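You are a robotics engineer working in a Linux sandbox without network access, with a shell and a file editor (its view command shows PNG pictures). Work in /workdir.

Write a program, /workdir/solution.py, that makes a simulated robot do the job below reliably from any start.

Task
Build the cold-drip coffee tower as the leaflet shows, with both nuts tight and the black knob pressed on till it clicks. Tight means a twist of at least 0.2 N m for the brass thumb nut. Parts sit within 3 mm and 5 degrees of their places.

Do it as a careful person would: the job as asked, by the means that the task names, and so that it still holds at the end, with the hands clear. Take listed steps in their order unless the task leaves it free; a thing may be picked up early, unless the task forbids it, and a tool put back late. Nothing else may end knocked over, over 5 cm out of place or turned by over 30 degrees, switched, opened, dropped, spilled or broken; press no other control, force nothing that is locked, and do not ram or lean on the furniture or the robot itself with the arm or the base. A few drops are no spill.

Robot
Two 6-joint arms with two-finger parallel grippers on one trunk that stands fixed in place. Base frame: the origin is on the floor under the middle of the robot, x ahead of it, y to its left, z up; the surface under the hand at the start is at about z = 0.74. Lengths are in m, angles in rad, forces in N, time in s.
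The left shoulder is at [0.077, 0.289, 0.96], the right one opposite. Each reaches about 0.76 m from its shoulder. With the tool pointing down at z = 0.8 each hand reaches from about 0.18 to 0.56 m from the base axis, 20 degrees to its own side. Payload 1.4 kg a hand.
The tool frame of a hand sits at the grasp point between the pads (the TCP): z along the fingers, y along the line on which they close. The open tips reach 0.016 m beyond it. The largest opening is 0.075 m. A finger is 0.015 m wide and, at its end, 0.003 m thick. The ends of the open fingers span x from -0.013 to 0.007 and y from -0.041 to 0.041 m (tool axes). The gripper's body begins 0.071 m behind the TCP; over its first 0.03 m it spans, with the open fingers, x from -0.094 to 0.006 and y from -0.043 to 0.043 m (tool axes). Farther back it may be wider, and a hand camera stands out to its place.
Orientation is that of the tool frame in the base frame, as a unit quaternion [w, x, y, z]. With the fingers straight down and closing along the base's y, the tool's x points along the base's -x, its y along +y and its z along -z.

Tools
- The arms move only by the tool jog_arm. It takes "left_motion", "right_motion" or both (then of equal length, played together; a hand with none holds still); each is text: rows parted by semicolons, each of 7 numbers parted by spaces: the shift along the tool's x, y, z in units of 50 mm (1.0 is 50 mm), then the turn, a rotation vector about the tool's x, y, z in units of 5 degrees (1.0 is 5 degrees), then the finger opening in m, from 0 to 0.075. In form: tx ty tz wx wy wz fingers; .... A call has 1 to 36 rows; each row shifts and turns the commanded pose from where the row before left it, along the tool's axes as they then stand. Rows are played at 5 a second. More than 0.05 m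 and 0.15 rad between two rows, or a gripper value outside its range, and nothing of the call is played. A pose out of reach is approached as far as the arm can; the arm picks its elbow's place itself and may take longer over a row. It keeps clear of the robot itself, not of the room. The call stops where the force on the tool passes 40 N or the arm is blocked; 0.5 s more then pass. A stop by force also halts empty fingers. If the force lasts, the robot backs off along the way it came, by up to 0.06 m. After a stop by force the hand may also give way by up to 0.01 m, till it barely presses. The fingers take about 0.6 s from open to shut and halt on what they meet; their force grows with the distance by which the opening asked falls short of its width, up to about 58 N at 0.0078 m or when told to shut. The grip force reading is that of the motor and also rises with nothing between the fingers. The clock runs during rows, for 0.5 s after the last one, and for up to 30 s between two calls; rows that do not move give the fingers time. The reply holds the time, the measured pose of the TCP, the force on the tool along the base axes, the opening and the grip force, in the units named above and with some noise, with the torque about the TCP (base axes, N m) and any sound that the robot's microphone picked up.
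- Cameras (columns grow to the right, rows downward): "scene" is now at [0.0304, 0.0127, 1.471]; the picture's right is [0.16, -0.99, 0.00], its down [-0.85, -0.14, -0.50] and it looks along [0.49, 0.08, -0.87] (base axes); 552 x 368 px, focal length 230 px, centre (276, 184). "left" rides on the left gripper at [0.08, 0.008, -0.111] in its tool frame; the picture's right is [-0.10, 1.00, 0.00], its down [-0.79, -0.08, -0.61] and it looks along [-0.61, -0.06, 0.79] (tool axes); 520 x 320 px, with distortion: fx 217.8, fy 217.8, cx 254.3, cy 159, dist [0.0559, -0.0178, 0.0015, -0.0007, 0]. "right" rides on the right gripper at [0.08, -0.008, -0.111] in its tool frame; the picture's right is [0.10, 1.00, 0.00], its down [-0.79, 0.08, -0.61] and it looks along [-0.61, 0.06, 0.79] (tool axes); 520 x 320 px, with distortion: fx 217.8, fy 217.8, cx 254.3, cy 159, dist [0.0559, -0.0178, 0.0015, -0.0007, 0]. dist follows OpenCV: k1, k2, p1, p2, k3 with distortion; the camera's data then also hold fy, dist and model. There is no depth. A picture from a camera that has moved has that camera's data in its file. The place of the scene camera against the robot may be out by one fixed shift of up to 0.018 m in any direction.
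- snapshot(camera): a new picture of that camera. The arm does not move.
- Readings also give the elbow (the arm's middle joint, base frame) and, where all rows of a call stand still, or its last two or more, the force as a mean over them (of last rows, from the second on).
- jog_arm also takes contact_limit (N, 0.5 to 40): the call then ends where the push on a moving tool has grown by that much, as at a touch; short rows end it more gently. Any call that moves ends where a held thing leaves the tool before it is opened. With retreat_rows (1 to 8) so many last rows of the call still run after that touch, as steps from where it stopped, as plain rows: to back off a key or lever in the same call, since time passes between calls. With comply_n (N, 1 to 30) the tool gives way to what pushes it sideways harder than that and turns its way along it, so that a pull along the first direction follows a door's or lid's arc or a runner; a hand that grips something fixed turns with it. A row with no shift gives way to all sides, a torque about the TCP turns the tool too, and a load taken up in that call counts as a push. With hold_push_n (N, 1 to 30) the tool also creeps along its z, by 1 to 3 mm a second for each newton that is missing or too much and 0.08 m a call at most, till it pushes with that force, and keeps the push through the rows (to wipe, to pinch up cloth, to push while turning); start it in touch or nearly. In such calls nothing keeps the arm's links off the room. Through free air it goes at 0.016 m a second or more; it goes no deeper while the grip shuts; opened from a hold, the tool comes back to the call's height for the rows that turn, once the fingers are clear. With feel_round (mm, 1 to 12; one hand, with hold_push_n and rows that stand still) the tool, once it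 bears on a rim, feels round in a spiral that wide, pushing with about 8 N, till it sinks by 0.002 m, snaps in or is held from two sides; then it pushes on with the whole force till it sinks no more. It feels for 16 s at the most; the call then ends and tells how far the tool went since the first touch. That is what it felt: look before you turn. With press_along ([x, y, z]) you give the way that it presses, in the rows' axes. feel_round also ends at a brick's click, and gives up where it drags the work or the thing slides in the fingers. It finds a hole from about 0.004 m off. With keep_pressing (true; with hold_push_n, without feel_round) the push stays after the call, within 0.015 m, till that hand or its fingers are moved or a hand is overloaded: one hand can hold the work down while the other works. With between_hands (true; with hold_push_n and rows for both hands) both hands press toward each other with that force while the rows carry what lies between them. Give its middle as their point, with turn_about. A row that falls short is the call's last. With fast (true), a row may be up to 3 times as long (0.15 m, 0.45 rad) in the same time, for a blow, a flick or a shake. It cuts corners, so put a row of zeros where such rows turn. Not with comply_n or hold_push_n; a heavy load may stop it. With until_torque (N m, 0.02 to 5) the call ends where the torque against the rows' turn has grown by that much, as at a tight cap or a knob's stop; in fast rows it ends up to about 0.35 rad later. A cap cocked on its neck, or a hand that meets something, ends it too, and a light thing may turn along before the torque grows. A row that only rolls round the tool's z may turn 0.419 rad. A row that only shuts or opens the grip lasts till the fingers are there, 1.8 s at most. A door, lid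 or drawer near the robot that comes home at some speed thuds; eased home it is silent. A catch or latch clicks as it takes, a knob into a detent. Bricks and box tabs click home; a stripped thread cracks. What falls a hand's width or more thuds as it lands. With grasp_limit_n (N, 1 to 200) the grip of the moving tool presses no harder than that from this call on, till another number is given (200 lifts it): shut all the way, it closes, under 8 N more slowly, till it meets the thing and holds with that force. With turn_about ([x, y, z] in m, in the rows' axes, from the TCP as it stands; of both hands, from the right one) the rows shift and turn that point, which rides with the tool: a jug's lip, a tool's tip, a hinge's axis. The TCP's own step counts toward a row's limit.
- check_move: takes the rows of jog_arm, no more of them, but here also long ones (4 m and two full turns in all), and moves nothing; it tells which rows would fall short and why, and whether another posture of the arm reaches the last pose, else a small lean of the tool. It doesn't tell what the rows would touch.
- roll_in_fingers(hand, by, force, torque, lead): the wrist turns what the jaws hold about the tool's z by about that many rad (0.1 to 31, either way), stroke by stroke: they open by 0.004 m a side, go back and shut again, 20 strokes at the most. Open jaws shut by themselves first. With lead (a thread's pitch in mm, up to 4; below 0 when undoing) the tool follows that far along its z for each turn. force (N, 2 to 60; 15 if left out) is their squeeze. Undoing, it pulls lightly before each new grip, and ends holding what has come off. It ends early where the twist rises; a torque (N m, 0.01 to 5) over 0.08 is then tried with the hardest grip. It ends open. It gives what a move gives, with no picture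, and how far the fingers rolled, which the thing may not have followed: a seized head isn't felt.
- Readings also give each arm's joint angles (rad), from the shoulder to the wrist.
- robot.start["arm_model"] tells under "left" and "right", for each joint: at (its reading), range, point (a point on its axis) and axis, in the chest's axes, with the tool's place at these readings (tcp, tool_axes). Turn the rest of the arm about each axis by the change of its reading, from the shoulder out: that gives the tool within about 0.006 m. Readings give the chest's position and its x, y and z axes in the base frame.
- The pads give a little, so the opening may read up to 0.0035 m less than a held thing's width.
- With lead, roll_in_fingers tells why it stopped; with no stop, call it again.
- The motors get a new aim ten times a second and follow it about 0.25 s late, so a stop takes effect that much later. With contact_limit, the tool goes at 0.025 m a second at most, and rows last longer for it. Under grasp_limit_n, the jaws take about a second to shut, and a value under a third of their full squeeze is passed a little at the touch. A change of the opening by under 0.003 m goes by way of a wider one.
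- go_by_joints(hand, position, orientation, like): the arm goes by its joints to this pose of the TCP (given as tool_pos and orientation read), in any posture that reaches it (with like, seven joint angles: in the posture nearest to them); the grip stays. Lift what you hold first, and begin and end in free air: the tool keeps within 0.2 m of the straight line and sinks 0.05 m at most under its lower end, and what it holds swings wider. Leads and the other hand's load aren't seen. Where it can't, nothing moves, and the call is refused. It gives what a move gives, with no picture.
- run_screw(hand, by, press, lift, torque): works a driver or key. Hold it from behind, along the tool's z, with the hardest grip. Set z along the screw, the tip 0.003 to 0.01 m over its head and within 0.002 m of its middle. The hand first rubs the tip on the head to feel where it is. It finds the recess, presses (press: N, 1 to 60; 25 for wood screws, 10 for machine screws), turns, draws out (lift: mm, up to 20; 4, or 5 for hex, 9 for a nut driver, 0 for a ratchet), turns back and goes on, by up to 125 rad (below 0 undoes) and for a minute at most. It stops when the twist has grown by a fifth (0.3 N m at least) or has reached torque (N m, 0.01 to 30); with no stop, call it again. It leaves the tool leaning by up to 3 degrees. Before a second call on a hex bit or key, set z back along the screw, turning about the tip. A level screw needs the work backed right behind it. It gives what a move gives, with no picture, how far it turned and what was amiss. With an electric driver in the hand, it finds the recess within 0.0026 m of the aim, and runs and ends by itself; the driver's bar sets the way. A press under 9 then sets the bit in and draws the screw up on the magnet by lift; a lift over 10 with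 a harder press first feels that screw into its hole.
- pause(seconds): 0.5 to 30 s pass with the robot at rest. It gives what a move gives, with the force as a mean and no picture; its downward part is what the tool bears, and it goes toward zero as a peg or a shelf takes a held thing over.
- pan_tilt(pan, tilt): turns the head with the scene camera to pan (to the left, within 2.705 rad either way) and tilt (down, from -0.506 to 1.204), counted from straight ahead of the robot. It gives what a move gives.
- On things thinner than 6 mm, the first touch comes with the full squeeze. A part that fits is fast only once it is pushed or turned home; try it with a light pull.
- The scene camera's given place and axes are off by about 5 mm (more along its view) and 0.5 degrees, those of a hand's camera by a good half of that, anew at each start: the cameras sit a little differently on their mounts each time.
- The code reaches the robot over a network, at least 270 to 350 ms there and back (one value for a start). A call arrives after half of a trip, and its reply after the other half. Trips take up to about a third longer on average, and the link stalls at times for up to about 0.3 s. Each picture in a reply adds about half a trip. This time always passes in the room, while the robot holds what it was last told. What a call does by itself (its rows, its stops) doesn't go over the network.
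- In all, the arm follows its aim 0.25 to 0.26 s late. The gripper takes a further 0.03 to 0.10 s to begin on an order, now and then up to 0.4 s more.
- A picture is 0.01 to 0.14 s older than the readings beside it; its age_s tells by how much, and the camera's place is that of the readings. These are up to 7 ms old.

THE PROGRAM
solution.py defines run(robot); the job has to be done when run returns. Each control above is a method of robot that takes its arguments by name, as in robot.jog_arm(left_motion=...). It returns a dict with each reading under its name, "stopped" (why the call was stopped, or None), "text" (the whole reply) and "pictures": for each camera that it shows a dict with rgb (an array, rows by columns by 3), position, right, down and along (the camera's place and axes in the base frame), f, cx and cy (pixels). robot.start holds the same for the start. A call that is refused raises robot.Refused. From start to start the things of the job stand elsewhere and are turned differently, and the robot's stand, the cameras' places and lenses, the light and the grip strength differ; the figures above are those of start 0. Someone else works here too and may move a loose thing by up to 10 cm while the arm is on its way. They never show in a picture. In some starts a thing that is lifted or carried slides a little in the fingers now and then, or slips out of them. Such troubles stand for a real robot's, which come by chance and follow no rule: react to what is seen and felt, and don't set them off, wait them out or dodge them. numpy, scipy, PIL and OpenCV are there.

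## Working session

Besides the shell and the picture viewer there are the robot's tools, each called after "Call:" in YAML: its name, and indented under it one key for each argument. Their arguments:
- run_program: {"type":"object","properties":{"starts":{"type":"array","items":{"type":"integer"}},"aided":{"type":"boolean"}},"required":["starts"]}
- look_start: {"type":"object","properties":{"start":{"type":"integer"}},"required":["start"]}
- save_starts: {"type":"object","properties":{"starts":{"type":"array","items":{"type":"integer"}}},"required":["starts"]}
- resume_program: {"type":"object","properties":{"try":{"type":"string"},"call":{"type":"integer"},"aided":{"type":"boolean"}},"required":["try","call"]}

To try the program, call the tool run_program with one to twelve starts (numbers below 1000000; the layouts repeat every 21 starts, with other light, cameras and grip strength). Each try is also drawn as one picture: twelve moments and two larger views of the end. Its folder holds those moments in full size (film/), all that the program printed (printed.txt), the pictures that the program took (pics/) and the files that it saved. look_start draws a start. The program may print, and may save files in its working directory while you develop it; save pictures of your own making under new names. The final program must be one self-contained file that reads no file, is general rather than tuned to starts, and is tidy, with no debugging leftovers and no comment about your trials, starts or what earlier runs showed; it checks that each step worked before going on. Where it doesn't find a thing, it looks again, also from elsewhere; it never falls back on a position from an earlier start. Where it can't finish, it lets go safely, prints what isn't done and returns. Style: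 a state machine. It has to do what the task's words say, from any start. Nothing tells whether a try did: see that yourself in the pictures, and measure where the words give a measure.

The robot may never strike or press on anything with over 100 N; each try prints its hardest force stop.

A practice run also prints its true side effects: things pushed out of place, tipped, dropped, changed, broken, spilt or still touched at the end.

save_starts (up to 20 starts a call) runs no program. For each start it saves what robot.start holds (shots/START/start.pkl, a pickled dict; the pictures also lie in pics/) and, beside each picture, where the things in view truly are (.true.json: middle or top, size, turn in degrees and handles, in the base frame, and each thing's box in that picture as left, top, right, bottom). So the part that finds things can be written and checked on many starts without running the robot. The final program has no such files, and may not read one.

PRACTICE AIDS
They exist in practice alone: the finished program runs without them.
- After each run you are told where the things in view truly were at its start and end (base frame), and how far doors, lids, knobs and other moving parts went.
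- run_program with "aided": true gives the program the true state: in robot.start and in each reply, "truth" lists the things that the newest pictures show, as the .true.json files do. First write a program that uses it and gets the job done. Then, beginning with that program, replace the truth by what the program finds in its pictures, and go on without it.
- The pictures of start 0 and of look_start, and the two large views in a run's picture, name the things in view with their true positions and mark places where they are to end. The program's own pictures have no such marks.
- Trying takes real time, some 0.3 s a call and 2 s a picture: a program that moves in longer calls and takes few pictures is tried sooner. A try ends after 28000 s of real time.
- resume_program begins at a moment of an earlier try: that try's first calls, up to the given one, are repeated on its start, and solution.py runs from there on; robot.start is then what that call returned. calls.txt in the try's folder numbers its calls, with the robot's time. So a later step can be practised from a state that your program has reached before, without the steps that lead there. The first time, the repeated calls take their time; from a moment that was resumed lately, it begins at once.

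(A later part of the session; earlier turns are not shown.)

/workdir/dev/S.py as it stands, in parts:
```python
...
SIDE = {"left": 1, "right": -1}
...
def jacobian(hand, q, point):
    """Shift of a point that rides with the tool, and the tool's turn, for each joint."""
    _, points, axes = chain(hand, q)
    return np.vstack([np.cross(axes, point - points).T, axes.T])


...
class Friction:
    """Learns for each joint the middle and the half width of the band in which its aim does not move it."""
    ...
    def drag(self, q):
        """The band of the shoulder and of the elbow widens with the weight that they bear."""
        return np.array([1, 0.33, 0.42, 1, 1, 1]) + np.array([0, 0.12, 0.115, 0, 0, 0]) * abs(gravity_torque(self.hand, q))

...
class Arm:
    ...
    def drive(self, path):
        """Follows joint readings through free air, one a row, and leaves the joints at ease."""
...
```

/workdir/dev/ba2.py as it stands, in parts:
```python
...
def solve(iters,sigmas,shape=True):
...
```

```bash
cd /workdir/dev; cat > an8.py <<'E'
import glob,sys
from S import *
np.set_printoptions(precision=1,suppress=True,linewidth=200)
for f in sorted(glob.glob('../runs/%s*/drive.txt'%sys.argv[1])):
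  for hand in SIDE:
    A=[];y=[];prev=None;F=Friction(hand);js=[];T=[]
    for l in open(f):
        t=l.split();v=np.array(t[5:],float)
        if t[3]!=hand: continue
        q=v[18:];mv=abs(q-prev) if prev is not None else np.ones(6);prev=q
        Ji=np.linalg.inv(jacobian(hand,q,np.array([.35,0,.9])))
        for j in range(6):
            if v[j] and mv[j]>.025:
                A.append(np.r_[np.eye(6)[j],np.eye(6)[j]*v[j]*F.drag(q)[j],Ji[j],Ji[j]*(float(t[0])/400-.5)]);y.append(v[6+j]);js.append(j)
    A,y,js=np.array(A),np.array(y),np.array(js)
    if len(y)<100: continue
    for n in (12,18,24):
        x=np.linalg.solve(A[:,:n].T@A[:,:n]+.05*np.eye(n),A[:,:n].T@y);r=y-A[:,:n]@x
        print(f[8:19],hand,len(y),'res',np.array([r[js==j].std() for j in range(6)]),x[:6],x[6:12] if n==12 else x[12:])
E
python3 an8.py 021
```

```text
021_start21 left 291 res [4.  6.2 9.4 6.  3.4 3.8] [-1.6 -9.9  6.  -6.1  0.5 -0.5] [ 9.8 19.3 14.5 16.1 14.4 12.5]
021_start21 left 291 res [3.6 5.  7.8 5.7 3.3 3.6] [-1.5 -4.4 -4.  -1.4 -1.  -1.2] [-0.9  0.7 -0.2  0.3 -1.8  1.6]
021_start21 left 291 res [2.4 3.5 5.8 5.3 3.5 2.8] [ 0.3 -6.   1.5 -4.3  0.4  2.2] [-0.2  1.   0.5  0.4 -3.  -0.6 -1.3  4.   0.3  2.  -3.2  0.7]
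021_start21 right 203 res [3.1 4.3 7.  6.  3.2 2.7] [  0.5   0.6 -12.1   4.   -2.4   0.2] [ 7.7 18.7 17.8 13.3 17.4 14.4]
021_start21 right 203 res [2.3 3.6 5.8 4.7 3.  2.7] [ 0.3 -4.4 -1.1  0.1 -0.6 -0.4] [ 1.5  0.7  1.   1.9 -0.1  0.6]
021_start21 right 203 res [2.  2.9 5.3 4.8 2.7 2.4] [ 0.7 -4.  -3.5  1.4 -0.2  0.2] [ 1.   0.4  0.4  1.6  0.8  0.9  1.6 -0.7 -0.8 -0.2  4.2 -1. ]
021_start22 left 287 res [ 3.3  7.1 12.3 10.5  3.1  3.1] [  0.8   1.9 -17.2   6.7  -0.2   1. ] [ 7.4 18.7 19.8 17.4 12.5 14. ]
021_start22 left 287 res [3.3 4.8 7.4 8.5 4.2 4.4] [-1.1  1.2  4.2 -3.7 -0.2 -0.9] [ 3.3 -2.1  5.2 -4.  -8.9  0.7]
021_start22 left 287 res [1.7 3.3 4.1 5.1 3.1 2.6] [ 0.2 -0.8 -1.3 -2.4 -0.3  1.5] [ 1.6 -1.   2.4 -0.6 -3.4 -0.4  1.2 -2.9  1.8  0.1  9.1  0.2]
021_start22 right 200 res [3.1 4.9 8.4 5.8 4.1 3.5] [ 0.9 -6.4  2.4 -3.4 -0.3  3. ] [11.6 16.5 15.8 14.7 14.2 14.2]
021_start22 right 200 res [2.9 4.  5.2 4.7 4.3 3.5] [ 0.2 -2.8 -7.2  2.1  0.9  1.1] [-1.9  0.3 -1.1  2.   1.8 -0.5]
021_start22 right 200 res [1.4 3.7 4.7 4.2 3.  2.8] [ 0.4 -2.5 -6.   2.   0.1  1.3] [-1.6  0.5 -0.6  2.5  1.  -0.2 -4.1  2.9 -2.2  3.7  9.9  1.7]
```

```bash
cd /workdir; ls; wc -l src/* dev/*.py; cat src/a_math.py src/b_shapes.py
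```

```text
dev
pics
runs
shots
solution.py
src
start0
tmp
   197 src/a_math.py
   197 src/b_shapes.py
    92 src/c_parts.py
   118 src/d_view.py
   357 src/e_world.py
   203 src/f_find.py
   212 src/g_room.py
   178 src/h_arm.py
   199 src/i_plan.py
   357 src/j_build.py
  2110 dev/S.py
    12 dev/an1.py
    34 dev/an2.py
    14 dev/an3.py
    23 dev/an4.py
    18 dev/an5.py
    12 dev/an6.py
    23 dev/an7.py
    19 dev/an8.py
    52 dev/ba.py
    84 dev/ba2.py
     9 dev/build.py
    18 dev/col.py
    12 dev/crop.py
     5 dev/data.py
    17 dev/e1.py
    25 dev/e2.py
    36 dev/e3.py
    25 dev/e4.py
    26 dev/e5.py
    60 dev/fing.py
    29 dev/fr.py
   161 dev/geo.py
    83 dev/harness.py
    55 dev/kin.py
    29 dev/leaf.py
    15 dev/lg.py
    28 dev/ov0.py
    11 dev/plot.py
    29 dev/shapes0.py
    23 dev/show.py
    43 dev/shp.py
    37 dev/shp2.py
    10 dev/st.py
    11 dev/t1.py
    31 dev/t2.py
    46 dev/t3.py
    14 dev/t4.py
    16 dev/t5.py
    12 dev/t6.py
    16 dev/t7.py
    22 dev/t8.py
     9 dev/t9.py
    12 dev/top.py
    26 dev/tri.py
    50 dev/viz.py
     9 dev/why.py
    17 dev/wr.py
     1 dev/x.py
    34 dev/xlib.py
  5623 total
"""Builds the cold-drip coffee tower.

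One Kalman filter holds the arms' calibration and the pose of every part; it is fed by fitting the parts'
outlines to the pictures. A planner picks hand and grasp for each part, and a state machine takes the parts
through grasp, carry, seat and check in the leaflet's order. Lengths are in m, except in the shape tables (mm).
"""
import os

os.environ.setdefault("OPENBLAS_NUM_THREADS", "1")

import cv2
import numpy as np
from scipy.sparse.csgraph import dijkstra
from scipy.spatial import ConvexHull
from scipy.spatial.transform import Rotation

cv2.setNumThreads(1)

MM = 1e-3
DEG = np.pi / 180
TABLE_Z = 0.74
UP = np.array([0.0, 0.0, 1.0])
SIDE = {"left": 1, "right": -1}
OTHER = {"left": "right", "right": "left"}


class Trouble(Exception):
    """A step did not work as meant."""


# ---------------------------------------------------------------- frames

def norm(v):
    return np.linalg.norm(v, axis=-1)


def unit(v):
    return v / np.maximum(norm(v), 1e-12)[..., None]


def rot(vector):
    return Rotation.from_rotvec(vector).as_matrix()


def rotvec(R):
    return Rotation.from_matrix(R).as_rotvec()


def turn(axis, angle):
    """Rotation matrices about a coordinate axis (0, 1, 2) for one angle or many."""
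    c, s = np.cos(angle), np.sin(angle)
    i, j = (axis + 1) % 3, (axis + 2) % 3
    R = np.zeros(np.shape(angle) + (3, 3))
    R[..., axis, axis] = 1
    R[..., i, i] = R[..., j, j] = c
    R[..., j, i], R[..., i, j] = s, -s
    return R


def wrap(angle, period=2 * np.pi):
    return (angle + period / 2) % period - period / 2


class Pose:
    """A rigid frame, or a stack of them."""

    def __init__(self, p=(0, 0, 0), R=np.eye(3)):
        self.p, self.R = np.array(p, float), np.array(R, float)
        if self.p.shape[:-1] != self.R.shape[:-2]:
            self.p, self.R = self.p + 0 * self.R[..., 0], self.R + 0 * self.p[..., None]

    def __matmul__(self, other):
        return Pose(self.p + (self.R @ other.p[..., None])[..., 0], self.R @ other.R)

    def __getitem__(self, i):
        return Pose(self.p[i], self.R[i])

    def inverse(self):
        Rt = np.swapaxes(self.R, -1, -2)
        return Pose(-(Rt @ self.p[..., None])[..., 0], Rt)

    def outward(self, X):
        return X @ np.swapaxes(self.R, -1, -2) + self.p[..., None, :]

    def inward(self, X):
        return (X - self.p) @ self.R

    def shifted(self, by):
        return Pose(self.p + by, self.R)

    @property
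    def yaw(self):
        return np.arctan2(self.R[..., 1, 0], self.R[..., 0, 0])

    @property
    def tilt(self):
        return np.arccos(np.clip(self.R[..., 2, 2], -1, 1))


def stack(poses):
    return Pose([pose.p for pose in poses], [pose.R for pose in poses])


def blend(a, b, shares):
    """Poses on the straight way from a to b."""
    shares = np.asarray(shares)[:, None]
    return Pose(a.p + shares * (b.p - a.p), rot(shares * rotvec(b.R @ a.R.T)) @ a.R)


def join(stacks):
    return Pose(np.concatenate([poses.p for poses in stacks]), np.concatenate([poses.R for poses in stacks]))


def way(a, b):
    """Distance between poses, with a turn counted as the way of a point 0.2 m out."""
    cosine = ((a.R * b.R).sum((-1, -2)) - 1) / 2
    return np.hypot(norm(a.p - b.p), 0.2 * np.arccos(np.clip(cosine, -1, 1)))


def standing(x, y, yaw=0.0):
    return Pose((x, y, TABLE_Z), turn(2, yaw))


def aim(yaw, pitch):
    """Tool axes with a level closing line and the fingers leaning by pitch from straight down toward yaw."""
    return turn(2, yaw) @ turn(1, -np.asarray(pitch)) @ np.diag([-1.0, 1.0, -1.0])


# ---------------------------------------------------------------- kinematics

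Q_LOW = np.array([-2.583, -1.536, 0.035, -1.536, 0.035, -2.059])
Q_HIGH = np.array([3.019, 2.059, 3.054, 1.536, 3.107, 2.059])
FLANGE = np.array([[0.0, 0, 1], [0, 1, 0], [-1, 0, 0]])
UPPER_ARM, FOREARM, FOREARM_BEND, WRIST = 0.264, np.hypot(0.245, 0.06), np.arctan2(0.06, 0.245), 0.074
TCP_AHEAD, TCP_ASIDE = 0.1663, 0.044


def shoulder(hand):
    return np.array([0.06, 0.3 * SIDE[hand], 0.96])


def chain(hand, q):
    """The tool's pose, and a point on each joint's axis with its direction."""
    q, s = np.asarray(q), SIDE[hand]
    R1 = turn(2, -s * q[..., 0])
    R2 = R1 @ turn(1, q[..., 1])
    R3 = R2 @ turn(1, q[..., 2] - np.pi / 2)
    R4 = R3 @ turn(1, q[..., 3])
    R5 = R4 @ turn(2, s * (q[..., 4] - np.pi / 2))
    R6 = R5 @ turn(0, -s * q[..., 5])
    steps = [0 * R1[..., 0] + shoulder(hand), 0.02 * R1[..., 0], UPPER_ARM * R2[..., 2],
             R3 @ [0.245, 0, 0.06], WRIST * R4[..., 0], 0 * R1[..., 0]]
    points = np.cumsum(np.stack(steps, -2), -2)
    axes = np.stack([-s * R1[..., 2], R1[..., 1], R1[..., 1], R1[..., 1], s * R4[..., 2], -s * R5[..., 0]], -2)
    return Pose(points[..., 5, :] + R6 @ [TCP_AHEAD, 0, -TCP_ASIDE], R6 @ FLANGE), points, axes


def forward(hand, q):
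    return chain(hand, q)[0]


def inverse(hand, tool):
    """Joint angles with the elbow up; NaN where the pose is out of reach."""
    s = SIDE[hand]
    w = tool.p - TCP_AHEAD * tool.R[..., 2] - TCP_ASIDE * tool.R[..., 0] - shoulder(hand)
    yaw = np.arctan2(w[..., 1], w[..., 0])
    M = turn(2, -yaw) @ tool.R @ FLANGE.T
    swing, dip = np.arcsin(np.clip(M[..., 1, 0], -1, 1)), np.arctan2(-M[..., 2, 0], M[..., 0, 0])
    roll = np.arctan2(-M[..., 1, 2], M[..., 1, 1])
    r, z = np.hypot(w[..., 0], w[..., 1]) - 0.02 - WRIST * np.cos(dip), w[..., 2] + WRIST * np.sin(dip)
    span = np.hypot(r, z)
    cosine = (UPPER_ARM ** 2 + span ** 2 - FOREARM ** 2) / (2 * UPPER_ARM * span)
    lean = np.arctan2(r, z) - np.arccos(np.where(abs(cosine) <= 1, cosine, np.nan))
    fore = np.arctan2(UPPER_ARM * np.cos(lean) - z, r - UPPER_ARM * np.sin(lean)) + FOREARM_BEND
    return np.stack([-s * yaw, lean, fore - lean + np.pi / 2, dip - fore, np.pi / 2 + s * swing, -s * roll], -1)


def joint_room(q):
    """How far the joints are from their stops, and the elbow from stretched; negative when out of reach."""
    room = np.minimum(q - Q_LOW, Q_HIGH - q).min(-1)
    room = np.minimum(room, q[..., 2] - FOREARM_BEND - 0.25)
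    return np.where(np.isnan(room), -1.0, room)


def jacobian(hand, q, point):
    """Shift of a point that rides with the tool, and the tool's turn, for each joint."""
    _, points, axes = chain(hand, q)
    return np.vstack([np.cross(axes, point - points).T, axes.T])


def gravity_torque(hand, q):
    tool, points, axes = chain(hand, q)
    centres = np.concatenate([(points[..., 1:4, :] + points[..., 2:5, :]) / 2, points[..., 4:5, :],
                              tool.outward(np.array([[-0.04, 0, -0.1]]))], -2)
    weights = 9.81 * np.array([1.3, 1.0, 0.45, 0.4, 0.7]) * (np.arange(1, 6) >= np.arange(6)[:, None])
    moments = np.cross(weights @ centres - weights.sum(1)[:, None] * points, -UP)
    return (moments * axes).sum(-1)


# ---------------------------------------------------------------- shapes
# A piece tells its outline from a viewpoint (edges), what it covers (hides) and how far points are from it.

NO_EDGES = (np.zeros((0, 3)),) * 3


def line_samples(a, b, step):
    count = int(np.clip(norm(b - a) / step, 1, 40))
    return a + (np.arange(count)[:, None] + 0.5) / count * (b - a)


class Turned:
    """A solid of revolution from rows (r, z, mark), anticlockwise in the r-z plane.

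    Mark 1 is a crease that shows, 0 shows in outline only, -1 is not used for fitting.
    """

    def __init__(self, rows, at=(0, 0), solid=True):
        rows = np.array(rows, float)
        self.at, self.v, self.mark, self.solid = np.array([*at, 0.0]) * MM, rows[:, :2] * MM, rows[:, 2], solid
        run = np.diff(self.v, axis=0)
        self.normal = unit(np.c_[run[:, 1], -run[:, 0]])
        self.low, self.high, self.radius = self.v[:, 1].min(), self.v[:, 1].max(), self.v[:, 0].max()
        self.centre = self.at + UP * (self.low + self.high) / 2
        self.bound = np.hypot(self.radius, (self.high - self.low) / 2)
        self.field = None

    def edges(self, eye, step):
        """Points on the outline with their tangents and outward normals."""
        e = eye - self.at
        rings = np.nonzero((self.mark >= 0) & (self.v[:, 0] > 0))[0]
        counts = np.clip(2 * np.pi * self.v[rings, 0] / step, 8, 72).astype(int)
        j = np.repeat(rings, counts)
        angle = np.concatenate([np.arange(n) * 2 * np.pi / n for n in counts]) + j
        u = np.c_[np.cos(angle), np.sin(angle), 0 * angle]
        r, z = self.v[j].T
        sight = np.c_[u @ e - r, e[2] - z]
        before, after = self.normal[np.maximum(j - 1, 0)], self.normal[np.minimum(j, len(self.normal) - 1)]
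        first, second = (sight * before).sum(1) > 0, (sight * after).sum(1) > 0
        keep = np.where(self.mark[j] > 0, first | second, first ^ second)
        mean = unit(before + after)
        out = [((u * r[:, None] + UP * z[:, None])[keep], np.cross(UP, u)[keep],
                (u * mean[:, :1] + UP * mean[:, 1:])[keep])]
        for k in np.nonzero((self.normal[:, 0] > 0.2) & (self.mark[:-1] >= 0) & (self.mark[1:] >= 0))[0]:
            (r0, z0), (r1, z1), (nr, nz) = self.v[k], self.v[k + 1], self.normal[k]
            cosine = (r0 - nz * (e[2] - z0) / nr) / max(np.hypot(e[0], e[1]), 1e-6)
            for sign in (1, -1) if abs(cosine) < 1 else ():
                angle = np.arctan2(e[1], e[0]) + sign * np.arccos(cosine)
                u = np.array([np.cos(angle), np.sin(angle), 0])
                a, b = u * r0 + UP * z0, u * r1 + UP * z1
                X = line_samples(a, b, step)
                out.append((X, 0 * X + unit(b - a), 0 * X + u * nr + UP * nz))
        X, tangent, normal = (np.concatenate(column) for column in zip(*out))
        return X + self.at, tangent, normal

    def hides(self, X, eye):
        P, D = (X - self.at)[:, None, :], (eye - X)[:, None, :]
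        r0, z0 = self.v[:-1].T
        dr, dz = np.diff(self.v, axis=0).T
        rise = np.where(abs(D[..., 2]) < 1e-7, 1e-7, D[..., 2])
        t0, t1 = (z0 - P[..., 2]) / rise, np.where(abs(dz) < 1e-6, 1e-6, dz) / rise
        ax, ay, bx, by = P[..., 0] + t0 * D[..., 0], P[..., 1] + t0 * D[..., 1], t1 * D[..., 0], t1 * D[..., 1]
        a, b, c = bx * bx + by * by - dr * dr, ax * bx + ay * by - r0 * dr, ax * ax + ay * ay - r0 * r0
        square = b * b - a * c
        root, a = np.sqrt(np.maximum(square, 0)), np.where(abs(a) < 1e-18, 1e-18, a)
        hit = np.zeros(square.shape, bool)
        for s in ((root - b) / a, (-root - b) / a):
            t = t0 + s * t1
            hit |= (square > 0) & (s >= 0) & (s <= 1) & (t > 0) & (t < 1)
        return hit.any(1)

    def distance(self, X):
        cell, rim = 0.5 * MM, 0.004
        if self.field is None:
            outline = np.vstack([self.v, self.v[:1]]) if self.v[0, 0] > 0 else np.vstack([self.v, self.v[::-1] * [-1, 1]])
            outline = outline.astype(np.float32) / cell
            self.field = cell * np.array([[-cv2.pointPolygonTest(outline, (r, z), True)
                                           for z in np.arange(self.low - rim, self.high + rim + cell, cell) / cell]
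                                          for r in np.arange(0, self.radius + rim + cell, cell) / cell])
        r, z = np.hypot(X[..., 0] - self.at[0], X[..., 1] - self.at[1]), X[..., 2]
        rc, zc = np.minimum(r, self.radius + rim), np.clip(z, self.low - rim, self.high + rim)
        near = self.field[(rc / cell + 0.5).astype(int), ((zc - self.low + rim) / cell + 0.5).astype(int)]
        return np.maximum(near, np.where((r > rc) | (z != zc), np.hypot(
            np.maximum(r - self.radius, 0), np.maximum(np.maximum(z - self.high, self.low - z), 0)), -1))

    def skin(self, step):
        out = []
        for a, b in zip(self.v[:-1], self.v[1:]):
            for r, z in [a, *line_samples(a, b, step)]:
                angle = np.linspace(0, 2 * np.pi, int(2 * np.pi * r / step) + 3, endpoint=False)
                out.append(np.c_[r * np.cos(angle), r * np.sin(angle), 0 * angle + z])
        return np.vstack(out) + self.at


class Block:
    """The convex hull of some corners; lines lists the pairs of corners whose edge is fitted."""

    solid = True

    def __init__(self, corners, lines=(), holes=()):
        self.v, self.lines, self.holes = np.array(corners, float) * MM, lines, np.array(holes, float) * MM
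        self.hull = ConvexHull(self.v)
        self.planes = self.hull.equations[np.unique(self.hull.equations.round(6), axis=0, return_index=True)[1]]
        self.centre, self.half = (self.v.min(0) + self.v.max(0)) / 2, np.ptp(self.v, axis=0) / 2
        self.bound = norm(self.v - self.centre).max()
        self.touching = abs(self.v @ self.planes[:, :3].T + self.planes[:, 3]) < 1e-6

    def edges(self, eye, step):
        out = [NO_EDGES]
        facing = self.planes @ [*eye, 1] > 0
        for i, j in self.lines:
            faces = self.touching[i] & self.touching[j]
            if (facing & faces).any():
                X = line_samples(self.v[i], self.v[j], step)
                out.append((X, 0 * X + unit(self.v[j] - self.v[i]), 0 * X + unit(self.planes[faces, :3].sum(0))))
        return tuple(np.concatenate(column) for column in zip(*out))

    def hides(self, X, eye):
        a, b = X @ self.planes[:, :3].T + self.planes[:, 3], self.planes @ [*eye, 1]
        t = a / np.where(abs(a - b) < 1e-12, 1e-12, a - b)
        enter, leave = np.where((a > 0) & (b <= 0), t, 0).max(1), np.where((a <= 0) & (b > 0), t, 1).min(1)
        return ~((a > 0) & (b > 0)).any(1) & (enter < leave)

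    def distance(self, X):
        gap = (X @ self.planes[:, :3].T + self.planes[:, 3]).max(-1)
        gap = np.where(gap > 0, np.maximum(gap, norm(np.maximum(abs(X - self.centre) - self.half, 0))), gap)
        for x, r in self.holes:
            gap = np.maximum(gap, r - np.hypot(X[..., 0] - x, X[..., 1]))
        return gap

    def skin(self, step):
        """Points on the surface, closest together along the edges."""
        out = [self.v]
        for i, j in zip(*np.nonzero(np.triu(self.touching.astype(int) @ self.touching.T >= 2, 1))):
            out.append(line_samples(self.v[i], self.v[j], step / 2))
        for a, b, c in self.v[self.hull.simplices]:
            n = int(max(norm(b - a), norm(c - a), norm(c - b)) / step) + 1
            s, t = np.nonzero(np.add.outer(np.arange(n), np.arange(n)) < n)
            out.append(a + np.outer(s + 0.3, b - a) / n + np.outer(t + 0.3, c - a) / n)
        X = np.vstack(out)
        edge_count = len(X) - sum(len(face) for face in out[-len(self.hull.simplices):])
        thinned = np.unique(np.round(X[edge_count:] / step), axis=0, return_index=True)[1]
        return np.vstack([X[:edge_count], X[edge_count:][thinned]])


class Wires:
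    """Straight edges that are fitted and cover nothing."""

    solid = False

    def __init__(self, ends):
        self.v = np.array(ends, float).reshape(-1, 2, 3) * MM

    def edges(self, eye, step):
        runs = [(line_samples(a, b, step), unit(b - a)) for a, b in self.v]
        X = np.vstack([run for run, _ in runs])
        return X, np.vstack([0 * run + along for run, along in runs]), 0 * X


class Limb:
    """A capsule between two points, in m."""

    solid = True

    def __init__(self, a, b, radius):
        self.a, self.run, self.radius = a, b - a, radius
        self.centre, self.bound = (a + b) / 2, norm(b - a) / 2 + radius

    def edges(self, eye, step):
        return NO_EDGES

    def hides(self, X, eye):
        ray = (eye - X)[:, None, :]
        beads = line_samples(self.a, self.a + self.run, self.radius / 2)[None] - X[:, None, :]
        t = np.clip((beads * ray).sum(2) / (ray * ray).sum(2), 0, 1)
        return (norm(beads - t[..., None] * ray) < self.radius).any(1)

    def distance(self, X):
        t = np.clip((X - self.a) @ self.run / (self.run @ self.run), 0, 1)
        return norm(X - self.a - t[..., None] * self.run) - self.radius

    def beads(self):
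        return np.vstack([self.a, line_samples(self.a, self.a + self.run, self.radius / 2), self.a + self.run])


def slab(length, width, low, high, at=(0, 0), fitted="top foot corners", holes=()):
    corners = [(at[0] + x * length / 2, at[1] + y * width / 2, z)
               for z in (low, high) for x, y in ((-1, -1), (1, -1), (1, 1), (-1, 1))]
    lines = {"foot": [(i, (i + 1) % 4) for i in range(4)], "top": [(i + 4, (i + 1) % 4 + 4) for i in range(4)],
             "corners": [(i, i + 4) for i in range(4)]}
    return Block(corners, [line for name in fitted.split() for line in lines[name]], holes)


def bore(radius, low, high, at=(0, 0)):
    return Turned([(radius + 1, high, -1), (radius, high, 1), (radius, low, -1)], at, solid=False)
```

```bash
cd /workdir; cat src/c_parts.py src/g_room.py
```

```text
# ---------------------------------------------------------------- the parts and the robot's own body

ROD_X, ROD_TOP, BASE_TOP = 60, 234, 18
PEGS = [(-24, -24), (24, -24), (-24, 24), (24, 24)]
SOCKET, SOCKET_TOP, RACK_TOP = (60.7, 0), 38, 8

SHAPES = {
    "base": [slab(158.5, 92.5, 7, 17.7, fitted="top"), slab(160, 92.5, 7, 16, fitted="foot"),
             slab(163, 95, 1.5, 5, fitted="foot"), Turned([(34.5, 18, 1), (34.5, 23, 1), (31, 23, 1), (31, 18, 1)]),
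             *[Turned([(0, 18, -1), (4, 18, 0), (4, 231, 0), (2.5, ROD_TOP, 0), (0, ROD_TOP, -1)], (x, 0))
               for x in (-ROD_X, ROD_X)]],
    "cork": [Turned([(0, 0, -1), (29.8, 0, 0), (29.8, 9.2, 1), (0, 10, -1)])],
    "carafe": [Turned([(0, 0, -1), (29, 1, 1), (29, 57.5, 1), (26.5, 57.5, 0), (26.5, 4, -1), (0, 4, -1)])],
    "funnel": [Turned([(8, 0, -1), (24, 0, -1), (24, 6, -1), (28.7, 6, 1), (29, 14.5, 1), (25, 15, -1), (7.7, 3.3, 1),
                       (8, 0, -1)])],
    "pillar": [Turned([(4.6, 0, -1), (8.8, 0, 1), (8.8, 89.5, 1), (4.6, 89.8, 1), (4.6, 0, -1)])],
    "shelf": [slab(152, 58.4, 0, 9.8, holes=[(0, 19.2), (-ROD_X, 4.5), (ROD_X, 4.5)]), bore(19.2, 0, 9.8),
              bore(4.5, 0, 9.8, (-ROD_X, 0)), bore(4.5, 0, 9.8, (ROD_X, 0))],
    "collar": [Turned([(16, 0, -1), (18.5, 0, -1), (18.5, 7.8, -1), (24.8, 7.8, 1), (24.8, 15.7, 1), (16.6, 16, 1),
                       (16, 0, -1)])],
    "amber": [Turned([(0, 0, -1), (12, 0, 1), (12, 16, -1), (26, 17.5, 1), (26, 65.5, 1), (23.7, 65.5, 0),
                      (23.7, 20, -1), (0, 20, -1)])],
    "filter": [Turned([(0, 0, -1), (21.4, 0, 0), (21.4, 5, 1), (3, 5, -1), (3, 31, -1), (5.8, 31, 0), (6, 42.5, 1),
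                       (0, 43, -1)])],
    "dish": [Turned([(8, 0, -1), (21, 0, -1), (21, 5.3, -1), (25.7, 5.3, 1), (26, 13.5, 1), (22, 14, -1), (8.7, 2.7, 1),
                     (8, 0, -1)])],
    "flask": [Turned([(0, 0, -1), (12, 0, 1), (12, 16, -1), (29, 17, 1), (29, 77.5, 1), (26.8, 77.5, 0),
                      (26.8, 20, -1), (0, 20, -1)])],
    "lid": [Turned([(6, 0, -1), (24, 0, -1), (24, 5.2, -1), (29, 5.2, 0), (29, 11.8, 1), (6.2, 12.1, 1), (6, 0, -1)])],
    "nut": [Turned([(4, 0, -1), (13, 1.5, 0), (13, 12.3, 1), (3.9, 12.5, 1), (4, 0, -1)])],
    "knob": [Turned([(0, 0, -1), (8.4, 0, 1), (9.5, 6.3, 0), (11.7, 13.2, 0), (11.6, 22.8, 0), (8.6, 26.8, 0),
                     (4, 27.8, 0), (0, 28, -1)])],
    "needle": [Turned([(0, -25, -1), (2.5, -25, -1), (2.5, 0, -1), (7, 0, 0), (7, 4.5, 1), (3, 4.5, 0), (3, 54.5, 0),
                       (5.6, 54.5, 0), (5.6, 66, 1), (3.2, 66, 0), (3.2, 78, 0), (1.8, 80, 0), (0, 80, -1)])],
    "rack": [slab(114.5, 84.5, 1, 7.5, (16.2, 0)),
             Turned([(0, RACK_TOP, -1), (8.5, RACK_TOP, 0), (8.5, SOCKET_TOP, 0), (0, SOCKET_TOP, -1)], SOCKET)],
    "leaflet": [Block([(x, y, z) for x in (-210.5, 210.5) for y, z in ((3, 0), (0, 4), (148, 260), (152, 0))],
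                      [(1, 5), (1, 2), (5, 6), (2, 6)])],
}


def finger_section(z, far, near, thickness):
    return [(x, y, z) for x in (far, near) for y in (0, thickness)]


def mirrored(corners, side):
    return np.array(corners, float) * [1, side, 1]


FINGER_SECTIONS = [finger_section(16, -4, 7.5, 3), finger_section(0, -18, 8, 4.5), finger_section(-16, -28, 8.3, 7.5),
                   finger_section(-40, -48, 8.4, 18.5), finger_section(-51, -86, 8.5, 24.5),
                   finger_section(-67, -88, 8.5, 25.5)]
SLIDERS = {"slider": [(x, y, z) for x in (-2, 10) for y in (-35, 23) for z in (-66, -76)],
           "plain": [(x, y, z) for x in (-98, -86) for y in (-35, 23) for z in (-66, -76)]}
FINGER_WIRES = {
    "plain": [(-39.2, 0, -32.7), (-18.2, 0, -1.4), (-13.2, 0, 4.6), (-6.7, 0, 12.1), (8.5, 21.7, -53.3),
              (8.4, 7.3, -18.8), (8.1, 5.0, -9.6), (8.0, 2.5, 5.5), (7.1, 22.0, -64.7), (-4.4, 19.1, -66.7)],
    "slider": [(-33.7, 0, -27.6), (-17.8, 0, 0.4), (-14.0, 0, 4.9), (-7.5, 0, 12.4), (8.3, 22.5, -53.9),
               (8.4, 7.7, -19.0), (8.1, 5.5, -9.8), (8.0, 2.8, 5.2), (6.6, 23.0, -55.5), (6.0, 23.5, -67.4),
               (9.7, -28.9, -66.4), (9.9, -12.9, -66.6), (8.3, -34.7, -75.3), (5.1, -35.0, -71.1)],
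}
PALM = Block([(x, y, z) for x in (-94, 7) for y in (-43, 43) for z in (-71, -101)])
MOTOR = Limb(np.array([-0.044, 0, -0.11]), np.array([-0.044, 0, -0.18]), 0.033)
PLATE = Block([(x, y, z) for x in (-110, 155) for y in (-425, 425) for z in (780, 850)])
TRUNK = [PLATE, Limb(np.array([-0.01, 0, 0.85]), np.array([-0.01, 0, 1.4]), 0.04),
         *[Limb(shoulder(hand) - 0.1 * UP, shoulder(hand), 0.055) for hand in SIDE]]


def finger_pieces(side, kind):
    blocks = [a + b for a, b in zip(FINGER_SECTIONS, FINGER_SECTIONS[1:])] + [SLIDERS[kind]]
    return [Block(mirrored(corners, side)) for corners in blocks] + [Wires(mirrored(FINGER_WIRES[kind], side))]


def hand_pieces(hand):
    lens = np.array([0.08, 0.008 * SIDE[hand], -0.111])
    back = lens + [0.007, 0, -0.009]
    return [PALM, MOTOR, Limb(back - [0, 0.001, 0], back + [0, 0.001, 0], 0.021),
            Limb(back, np.array([0, 0, -0.12]), 0.01)]


def arm_limbs(hand, q):
    """Capsules (a, b, radius) around the upper arm, the forearm and the wrist with its motors."""
    _, points, axes = chain(hand, q)
    base, elbow, wrist, neck = (points[..., i, :] for i in (1, 2, 3, 4))
    across, outward = axes[..., 3, :], SIDE[hand] * axes[..., 4, :]
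    knee = elbow + 0.05 * np.cross(unit(wrist - elbow), across)
    motor = neck + 0.062 * outward
    return [(base, elbow, 0.055), (elbow, knee, 0.055), (knee, wrist + 0.1 * (knee - wrist), 0.046),
            (wrist - 0.02 * across, wrist + 0.02 * across, 0.036), (wrist, neck, 0.036),
            (motor, motor + 0.3 * (wrist - neck), 0.042), (wrist, motor, 0.036)]


# ---------------------------------------------------------------- clearance and routes

WIDE = 0.03
JOINT_MARGIN = 0.05
CORNER = 0.06


class Cloud:
    """Balls (x, y, z, radius) that stand for a shape, gathered in clusters."""

    def __init__(self, balls):
        clusters = [balls]
        while len(clusters[0]) > 40:
            clusters = [half for cluster in clusters for half in
                        np.array_split(cluster[cluster[:, np.ptp(cluster[:, :3], axis=0).argmax()].argsort()], 2)]
        self.balls = np.array([np.resize(cluster, clusters[0].shape) for cluster in clusters])
        self.centres = (self.balls[..., :3].min(1) + self.balls[..., :3].max(1)) / 2
        self.radii = (norm(self.balls[..., :3] - self.centres[:, None]) + self.balls[..., 3]).max(1)


def balls_of(pieces, pose, step):
    out = []
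    for piece in pieces:
        if piece.solid:
            if not hasattr(piece, "balls"):
                X, radius = (piece.beads(), piece.radius) if isinstance(piece, Limb) else (piece.skin(step), 0)
                piece.balls = np.c_[X, np.full(len(X), radius)]
            out.append(np.c_[pose.outward(piece.balls[:, :3]), piece.balls[:, 3]])
    return np.vstack(out)


class Hand:
    """A hand's shape at some opening, perhaps with a part held at some pose."""

    def __init__(self, world, hand, opening, held=None, pose=None):
        arm = world.arms[hand]
        balls = np.vstack([balls_of(finger.pieces, Pose((0, side * opening / 2, 0)), 0.008)
                           for side, finger in zip((1, -1), arm.fingers)] + [balls_of(arm.palm.pieces, Pose(), 0.008)])
        self.tips, self.back = Cloud(balls[balls[:, 2] > -0.012]), Cloud(balls[balls[:, 2] <= -0.012])
        self.load = Cloud(balls_of(held.pieces, pose or held.pose, 0.008)) if held else None


class Room:
    """All that one arm has to keep clear of."""

    def __init__(self, world, hand, without=(), alone=False, extra=()):
        self.world, self.hand, self.joint_margin = world, hand, JOINT_MARGIN
        bodies = [body for body in world.present() if body.parent != hand and body not in without]
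        self.obstacles = [(piece, pose, 0.0) for _, piece, pose in world.pieces(bodies)]
        if not alone:
            self.obstacles += [(piece, pose, 0.008) for _, piece, pose in [*world.robot_pieces(OTHER[hand]), *extra]]

    @staticmethod
    def lessen(gap, tools, cloud, centres, distance):
        i, c = np.nonzero(distance(centres) - cloud.radii < gap[:, None])
        if len(i):
            np.minimum.at(gap, i, (distance(tools[i].outward(cloud.balls[c, :, :3])) - cloud.balls[c, :, 3]).min(1))

    def cloud_gap(self, tools, cloud, obstacles, floor=True):
        gap, centres = np.full(len(tools.p), WIDE), tools.outward(cloud.centres)
        reach = cloud.radii.max() + WIDE
        low, high = centres.min((0, 1)) - reach, centres.max((0, 1)) + reach
        for piece, pose, pad in obstacles:
            centre = pose.p + pose.R @ piece.centre
            if norm(centre - np.clip(centre, low, high)) < piece.bound:
                self.lessen(gap, tools, cloud, centres, lambda X: piece.distance(pose.inward(X)) - pad)
        if floor:
            self.lessen(gap, tools, cloud, centres, lambda X: X[..., 2] - TABLE_Z)
        if self.world.table:
            self.lessen(gap, tools, cloud, centres, lambda X: self.world.table.wall_gap(X) - 0.003)
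        return gap

    def limb_gap(self, q):
        limbs = arm_limbs(self.hand, q + self.world.joint_error(self.hand, q))
        counts = [int(norm(b - a)[0] / 0.035) + 2 for a, b, _ in limbs]
        beads = self.world.foot(self.hand).outward(
            np.hstack([np.linspace(a, b, count, axis=1) for (a, b, _), count in zip(limbs, counts)]))
        radii = np.repeat([radius for _, _, radius in limbs], counts)
        gap = self.world.table.wall_gap(beads) if self.world.table else np.ones(beads.shape[:2])
        for piece, pose, pad in self.obstacles:
            if (pose.p + pose.R @ piece.centre)[2] + piece.bound > TABLE_Z + 0.12:
                gap = np.minimum(gap, piece.distance(pose.inward(beads)) - pad)
        return (gap - radii).min(1)

    def keep_out_gap(self, q, hand):
        """The robot halts near its own body; this counts by half, since the aims run ahead of the readings."""
        tools, gap = forward(self.hand, q), np.full(len(q), 2 * WIDE)
        for piece in TRUNK:
            self.lessen(gap, tools, hand.back, tools.outward(hand.back.centres), lambda X: piece.distance(X) - 0.01)
        return gap / 2

    def gap(self, tools, hand, landing=False):
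        """The least clearance at each of the tool's poses; below zero where the arm cannot take it.

        When landing, the fingertips and the load may touch what lies under them.
        """
        out = np.full(len(tools.p), -1.0)
        q = self.world.readings_for(self.hand, tools)
        able = joint_room(q) > self.joint_margin
        if not able.any():
            return out
        tools, q = tools[able], q[able]
        beside = self.obstacles
        if landing:
            lowest = tools.outward(hand.tips.balls[..., :3].reshape(-1, 3))[..., 2].min()
            beside = [(piece, pose, pad) for piece, pose, pad in beside if pad or top_of(piece, pose) > lowest + MM]
        trunk = [(piece, Pose(), 0.008) for piece in TRUNK]
        gaps = [self.limb_gap(q), self.cloud_gap(tools, hand.back, self.obstacles + trunk),
                self.cloud_gap(tools, hand.tips, beside + trunk, not landing),
                self.keep_out_gap(q, hand)]
        if hand.load and not landing:
            gaps.append(self.cloud_gap(tools, hand.load, self.obstacles + trunk))
        out[able] = np.min(gaps, 0)
        return out

    def waypoints(self, start, goal, count):
        """Poses anywhere between and around two ends."""
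        rng = self.world.rng
        poses = blend(start, goal, np.clip(rng.uniform(-0.2, 1.2, count), 0, 1))
        p = poses.p + rng.normal(size=(count, 3)) * [0.09, 0.09, 0.07]
        p[:, 2] = np.maximum(p[:, 2], TABLE_Z + 0.1 + 0.3 * rng.uniform(size=count) ** 2)
        yaw = np.arctan2(*(p - shoulder(self.hand))[:, 1::-1].T) + rng.normal(size=count) * 0.6
        own = np.arctan2(-poses.R[:, 0, 1], poses.R[:, 1, 1])
        swing = np.where(np.arange(count) % 2, wrap(yaw - own), rng.normal(size=count) * 0.2)
        return Pose(p, turn(2, swing) @ poses.R)

    def route(self, start, goal, hand):
        """Poses from start to goal with straight ways between them that are as clear as can be, or None."""
        ends = stack([start, goal])
        self.joint_margin = np.clip(joint_room(self.world.readings_for(self.hand, ends)).min() - 0.02, -0.05, JOINT_MARGIN)
        end_gap = np.maximum(self.gap(ends, hand), -0.02)
        if end_gap[1] < -3 * MM:
            return None

        def risk(poses, along=np.zeros(3)):
            """The toll for each metre. A graze counts for less when going straight up or down."""
            gap, slot = self.gap(poses, hand), np.clip(end_gap.min() - 2 * MM, -2.5 * MM, MM)
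            need = np.minimum(*[own - 2 * MM + 0.2 * way(poses, end) for own, end in zip(end_gap, ends)])
            cost = np.maximum((0.024 / (np.maximum(gap, 0) + 0.002)) ** 2 - 1, 0) + 1e5 * np.maximum(-gap, 0)
            return np.where(gap >= np.minimum(need, slot), 1 + cost * (1.05 - along[..., 2] ** 2), np.inf)

        def toll(a, b):
            poses = blend(a, b, np.linspace(0, 1, int(way(a, b) / 0.008) + 2))
            return CORNER + way(a, b) * risk(poses, (b.p - a.p) / (way(a, b) + 1e-9)).mean()

        direct = toll(start, goal)
        if direct < 2 * CORNER + 1.5 * way(start, goal):
            return [start, goal]
        (first, first_toll), (last, last_toll) = exits(start, risk), exits(goal, risk)
        for count in (700, 2000):
            between = self.waypoints(start, goal, count)
            nodes = join([ends, first, last, between[risk(between) < 1.5][:count // 2]])
            length, own = way(nodes[:, None], nodes[None, :]), risk(nodes)
            guess = CORNER + 1.2 * length * (1 + 0.25 * (own + own[:, None] - 2))
            known = np.full(guess.shape, np.nan)
            known[:2] = np.inf
            known[0, 1:2 + len(first_toll)] = [direct, *first_toll]
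            known[1, 2 + len(first_toll):2 + len(first_toll) + len(last_toll)] = last_toll
            known[:, :2] = known[:2].T.copy()
            known[0, 1] = direct
            path = cheapest_path(length, guess, known, lambda i, j: toll(nodes[i], nodes[j]))
            if path:
                return shortened([nodes[i] for i in path], toll)
        return None


def exits(end, risk):
    """Poses that are reached from this one by going straight up or back, and the toll of going there."""
    back = np.cross(end.R[:, 1], -UP)
    ways = np.array([UP] + [turn(2, swing) @ (np.cos(rise) * back + np.sin(rise) * UP)
                            for rise in (0, 0.5, 0.9, 1.25) for swing in (-0.5, 0, 0.5)])
    steps = np.arange(1, 26)
    poses = end.shifted((ways[:, None] * 0.008 * steps[:, None]).reshape(-1, 3))
    toll = CORNER + 0.008 * np.cumsum(risk(poses, np.repeat(ways, len(steps), 0)).reshape(len(ways), -1), 1)
    keep = (np.isfinite(toll) & np.isin(steps, (3, 7, 12, 18, 25))).ravel()
    return poses[keep], toll.ravel()[keep]


def cheapest_path(length, guess, known, toll):
    """Nodes from the first to the second, working out the toll only of edges that look promising."""
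    for left in range(120, -1, -1):
        cost = np.where(np.isnan(known), guess if left else np.inf, known)
        total, before = dijkstra(cost, indices=0, return_predecessors=True)
        if np.isinf(total[1]):
            return None
        path = [1]
        while path[0]:
            path.insert(0, before[path[0]])
        untried = [edge for edge in zip(path, path[1:]) if np.isnan(known[edge])]
        if not untried:
            return path
        for i, j in untried:
            known[i, j] = known[j, i] = toll(i, j)
            if known[i, j] > guess[i, j]:
                alike = np.exp(-(length[i, :, None] + length[j]) / 0.1)
                guess += 0.15 * length ** 2 * np.isinf(known[i, j]) + min(known[i, j] - guess[i, j], 0.3) * (alike + alike.T)


def shortened(path, toll):
    """The cheapest way through some of the path's poses."""
    best = [(0, path[:1])]
    for pose in path[1:]:
        best.append(min(((cost + toll(ahead[-1], pose), ahead + [pose]) for cost, ahead in best), key=lambda x: x[0]))
    return best[-1][1]


def top_of(piece, pose):
    if isinstance(piece, Block):
        return pose.outward(piece.v)[:, 2].max()
    return pose.p[2] + piece.high * pose.R[2, 2] + piece.radius * np.sin(pose.tilt)
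```

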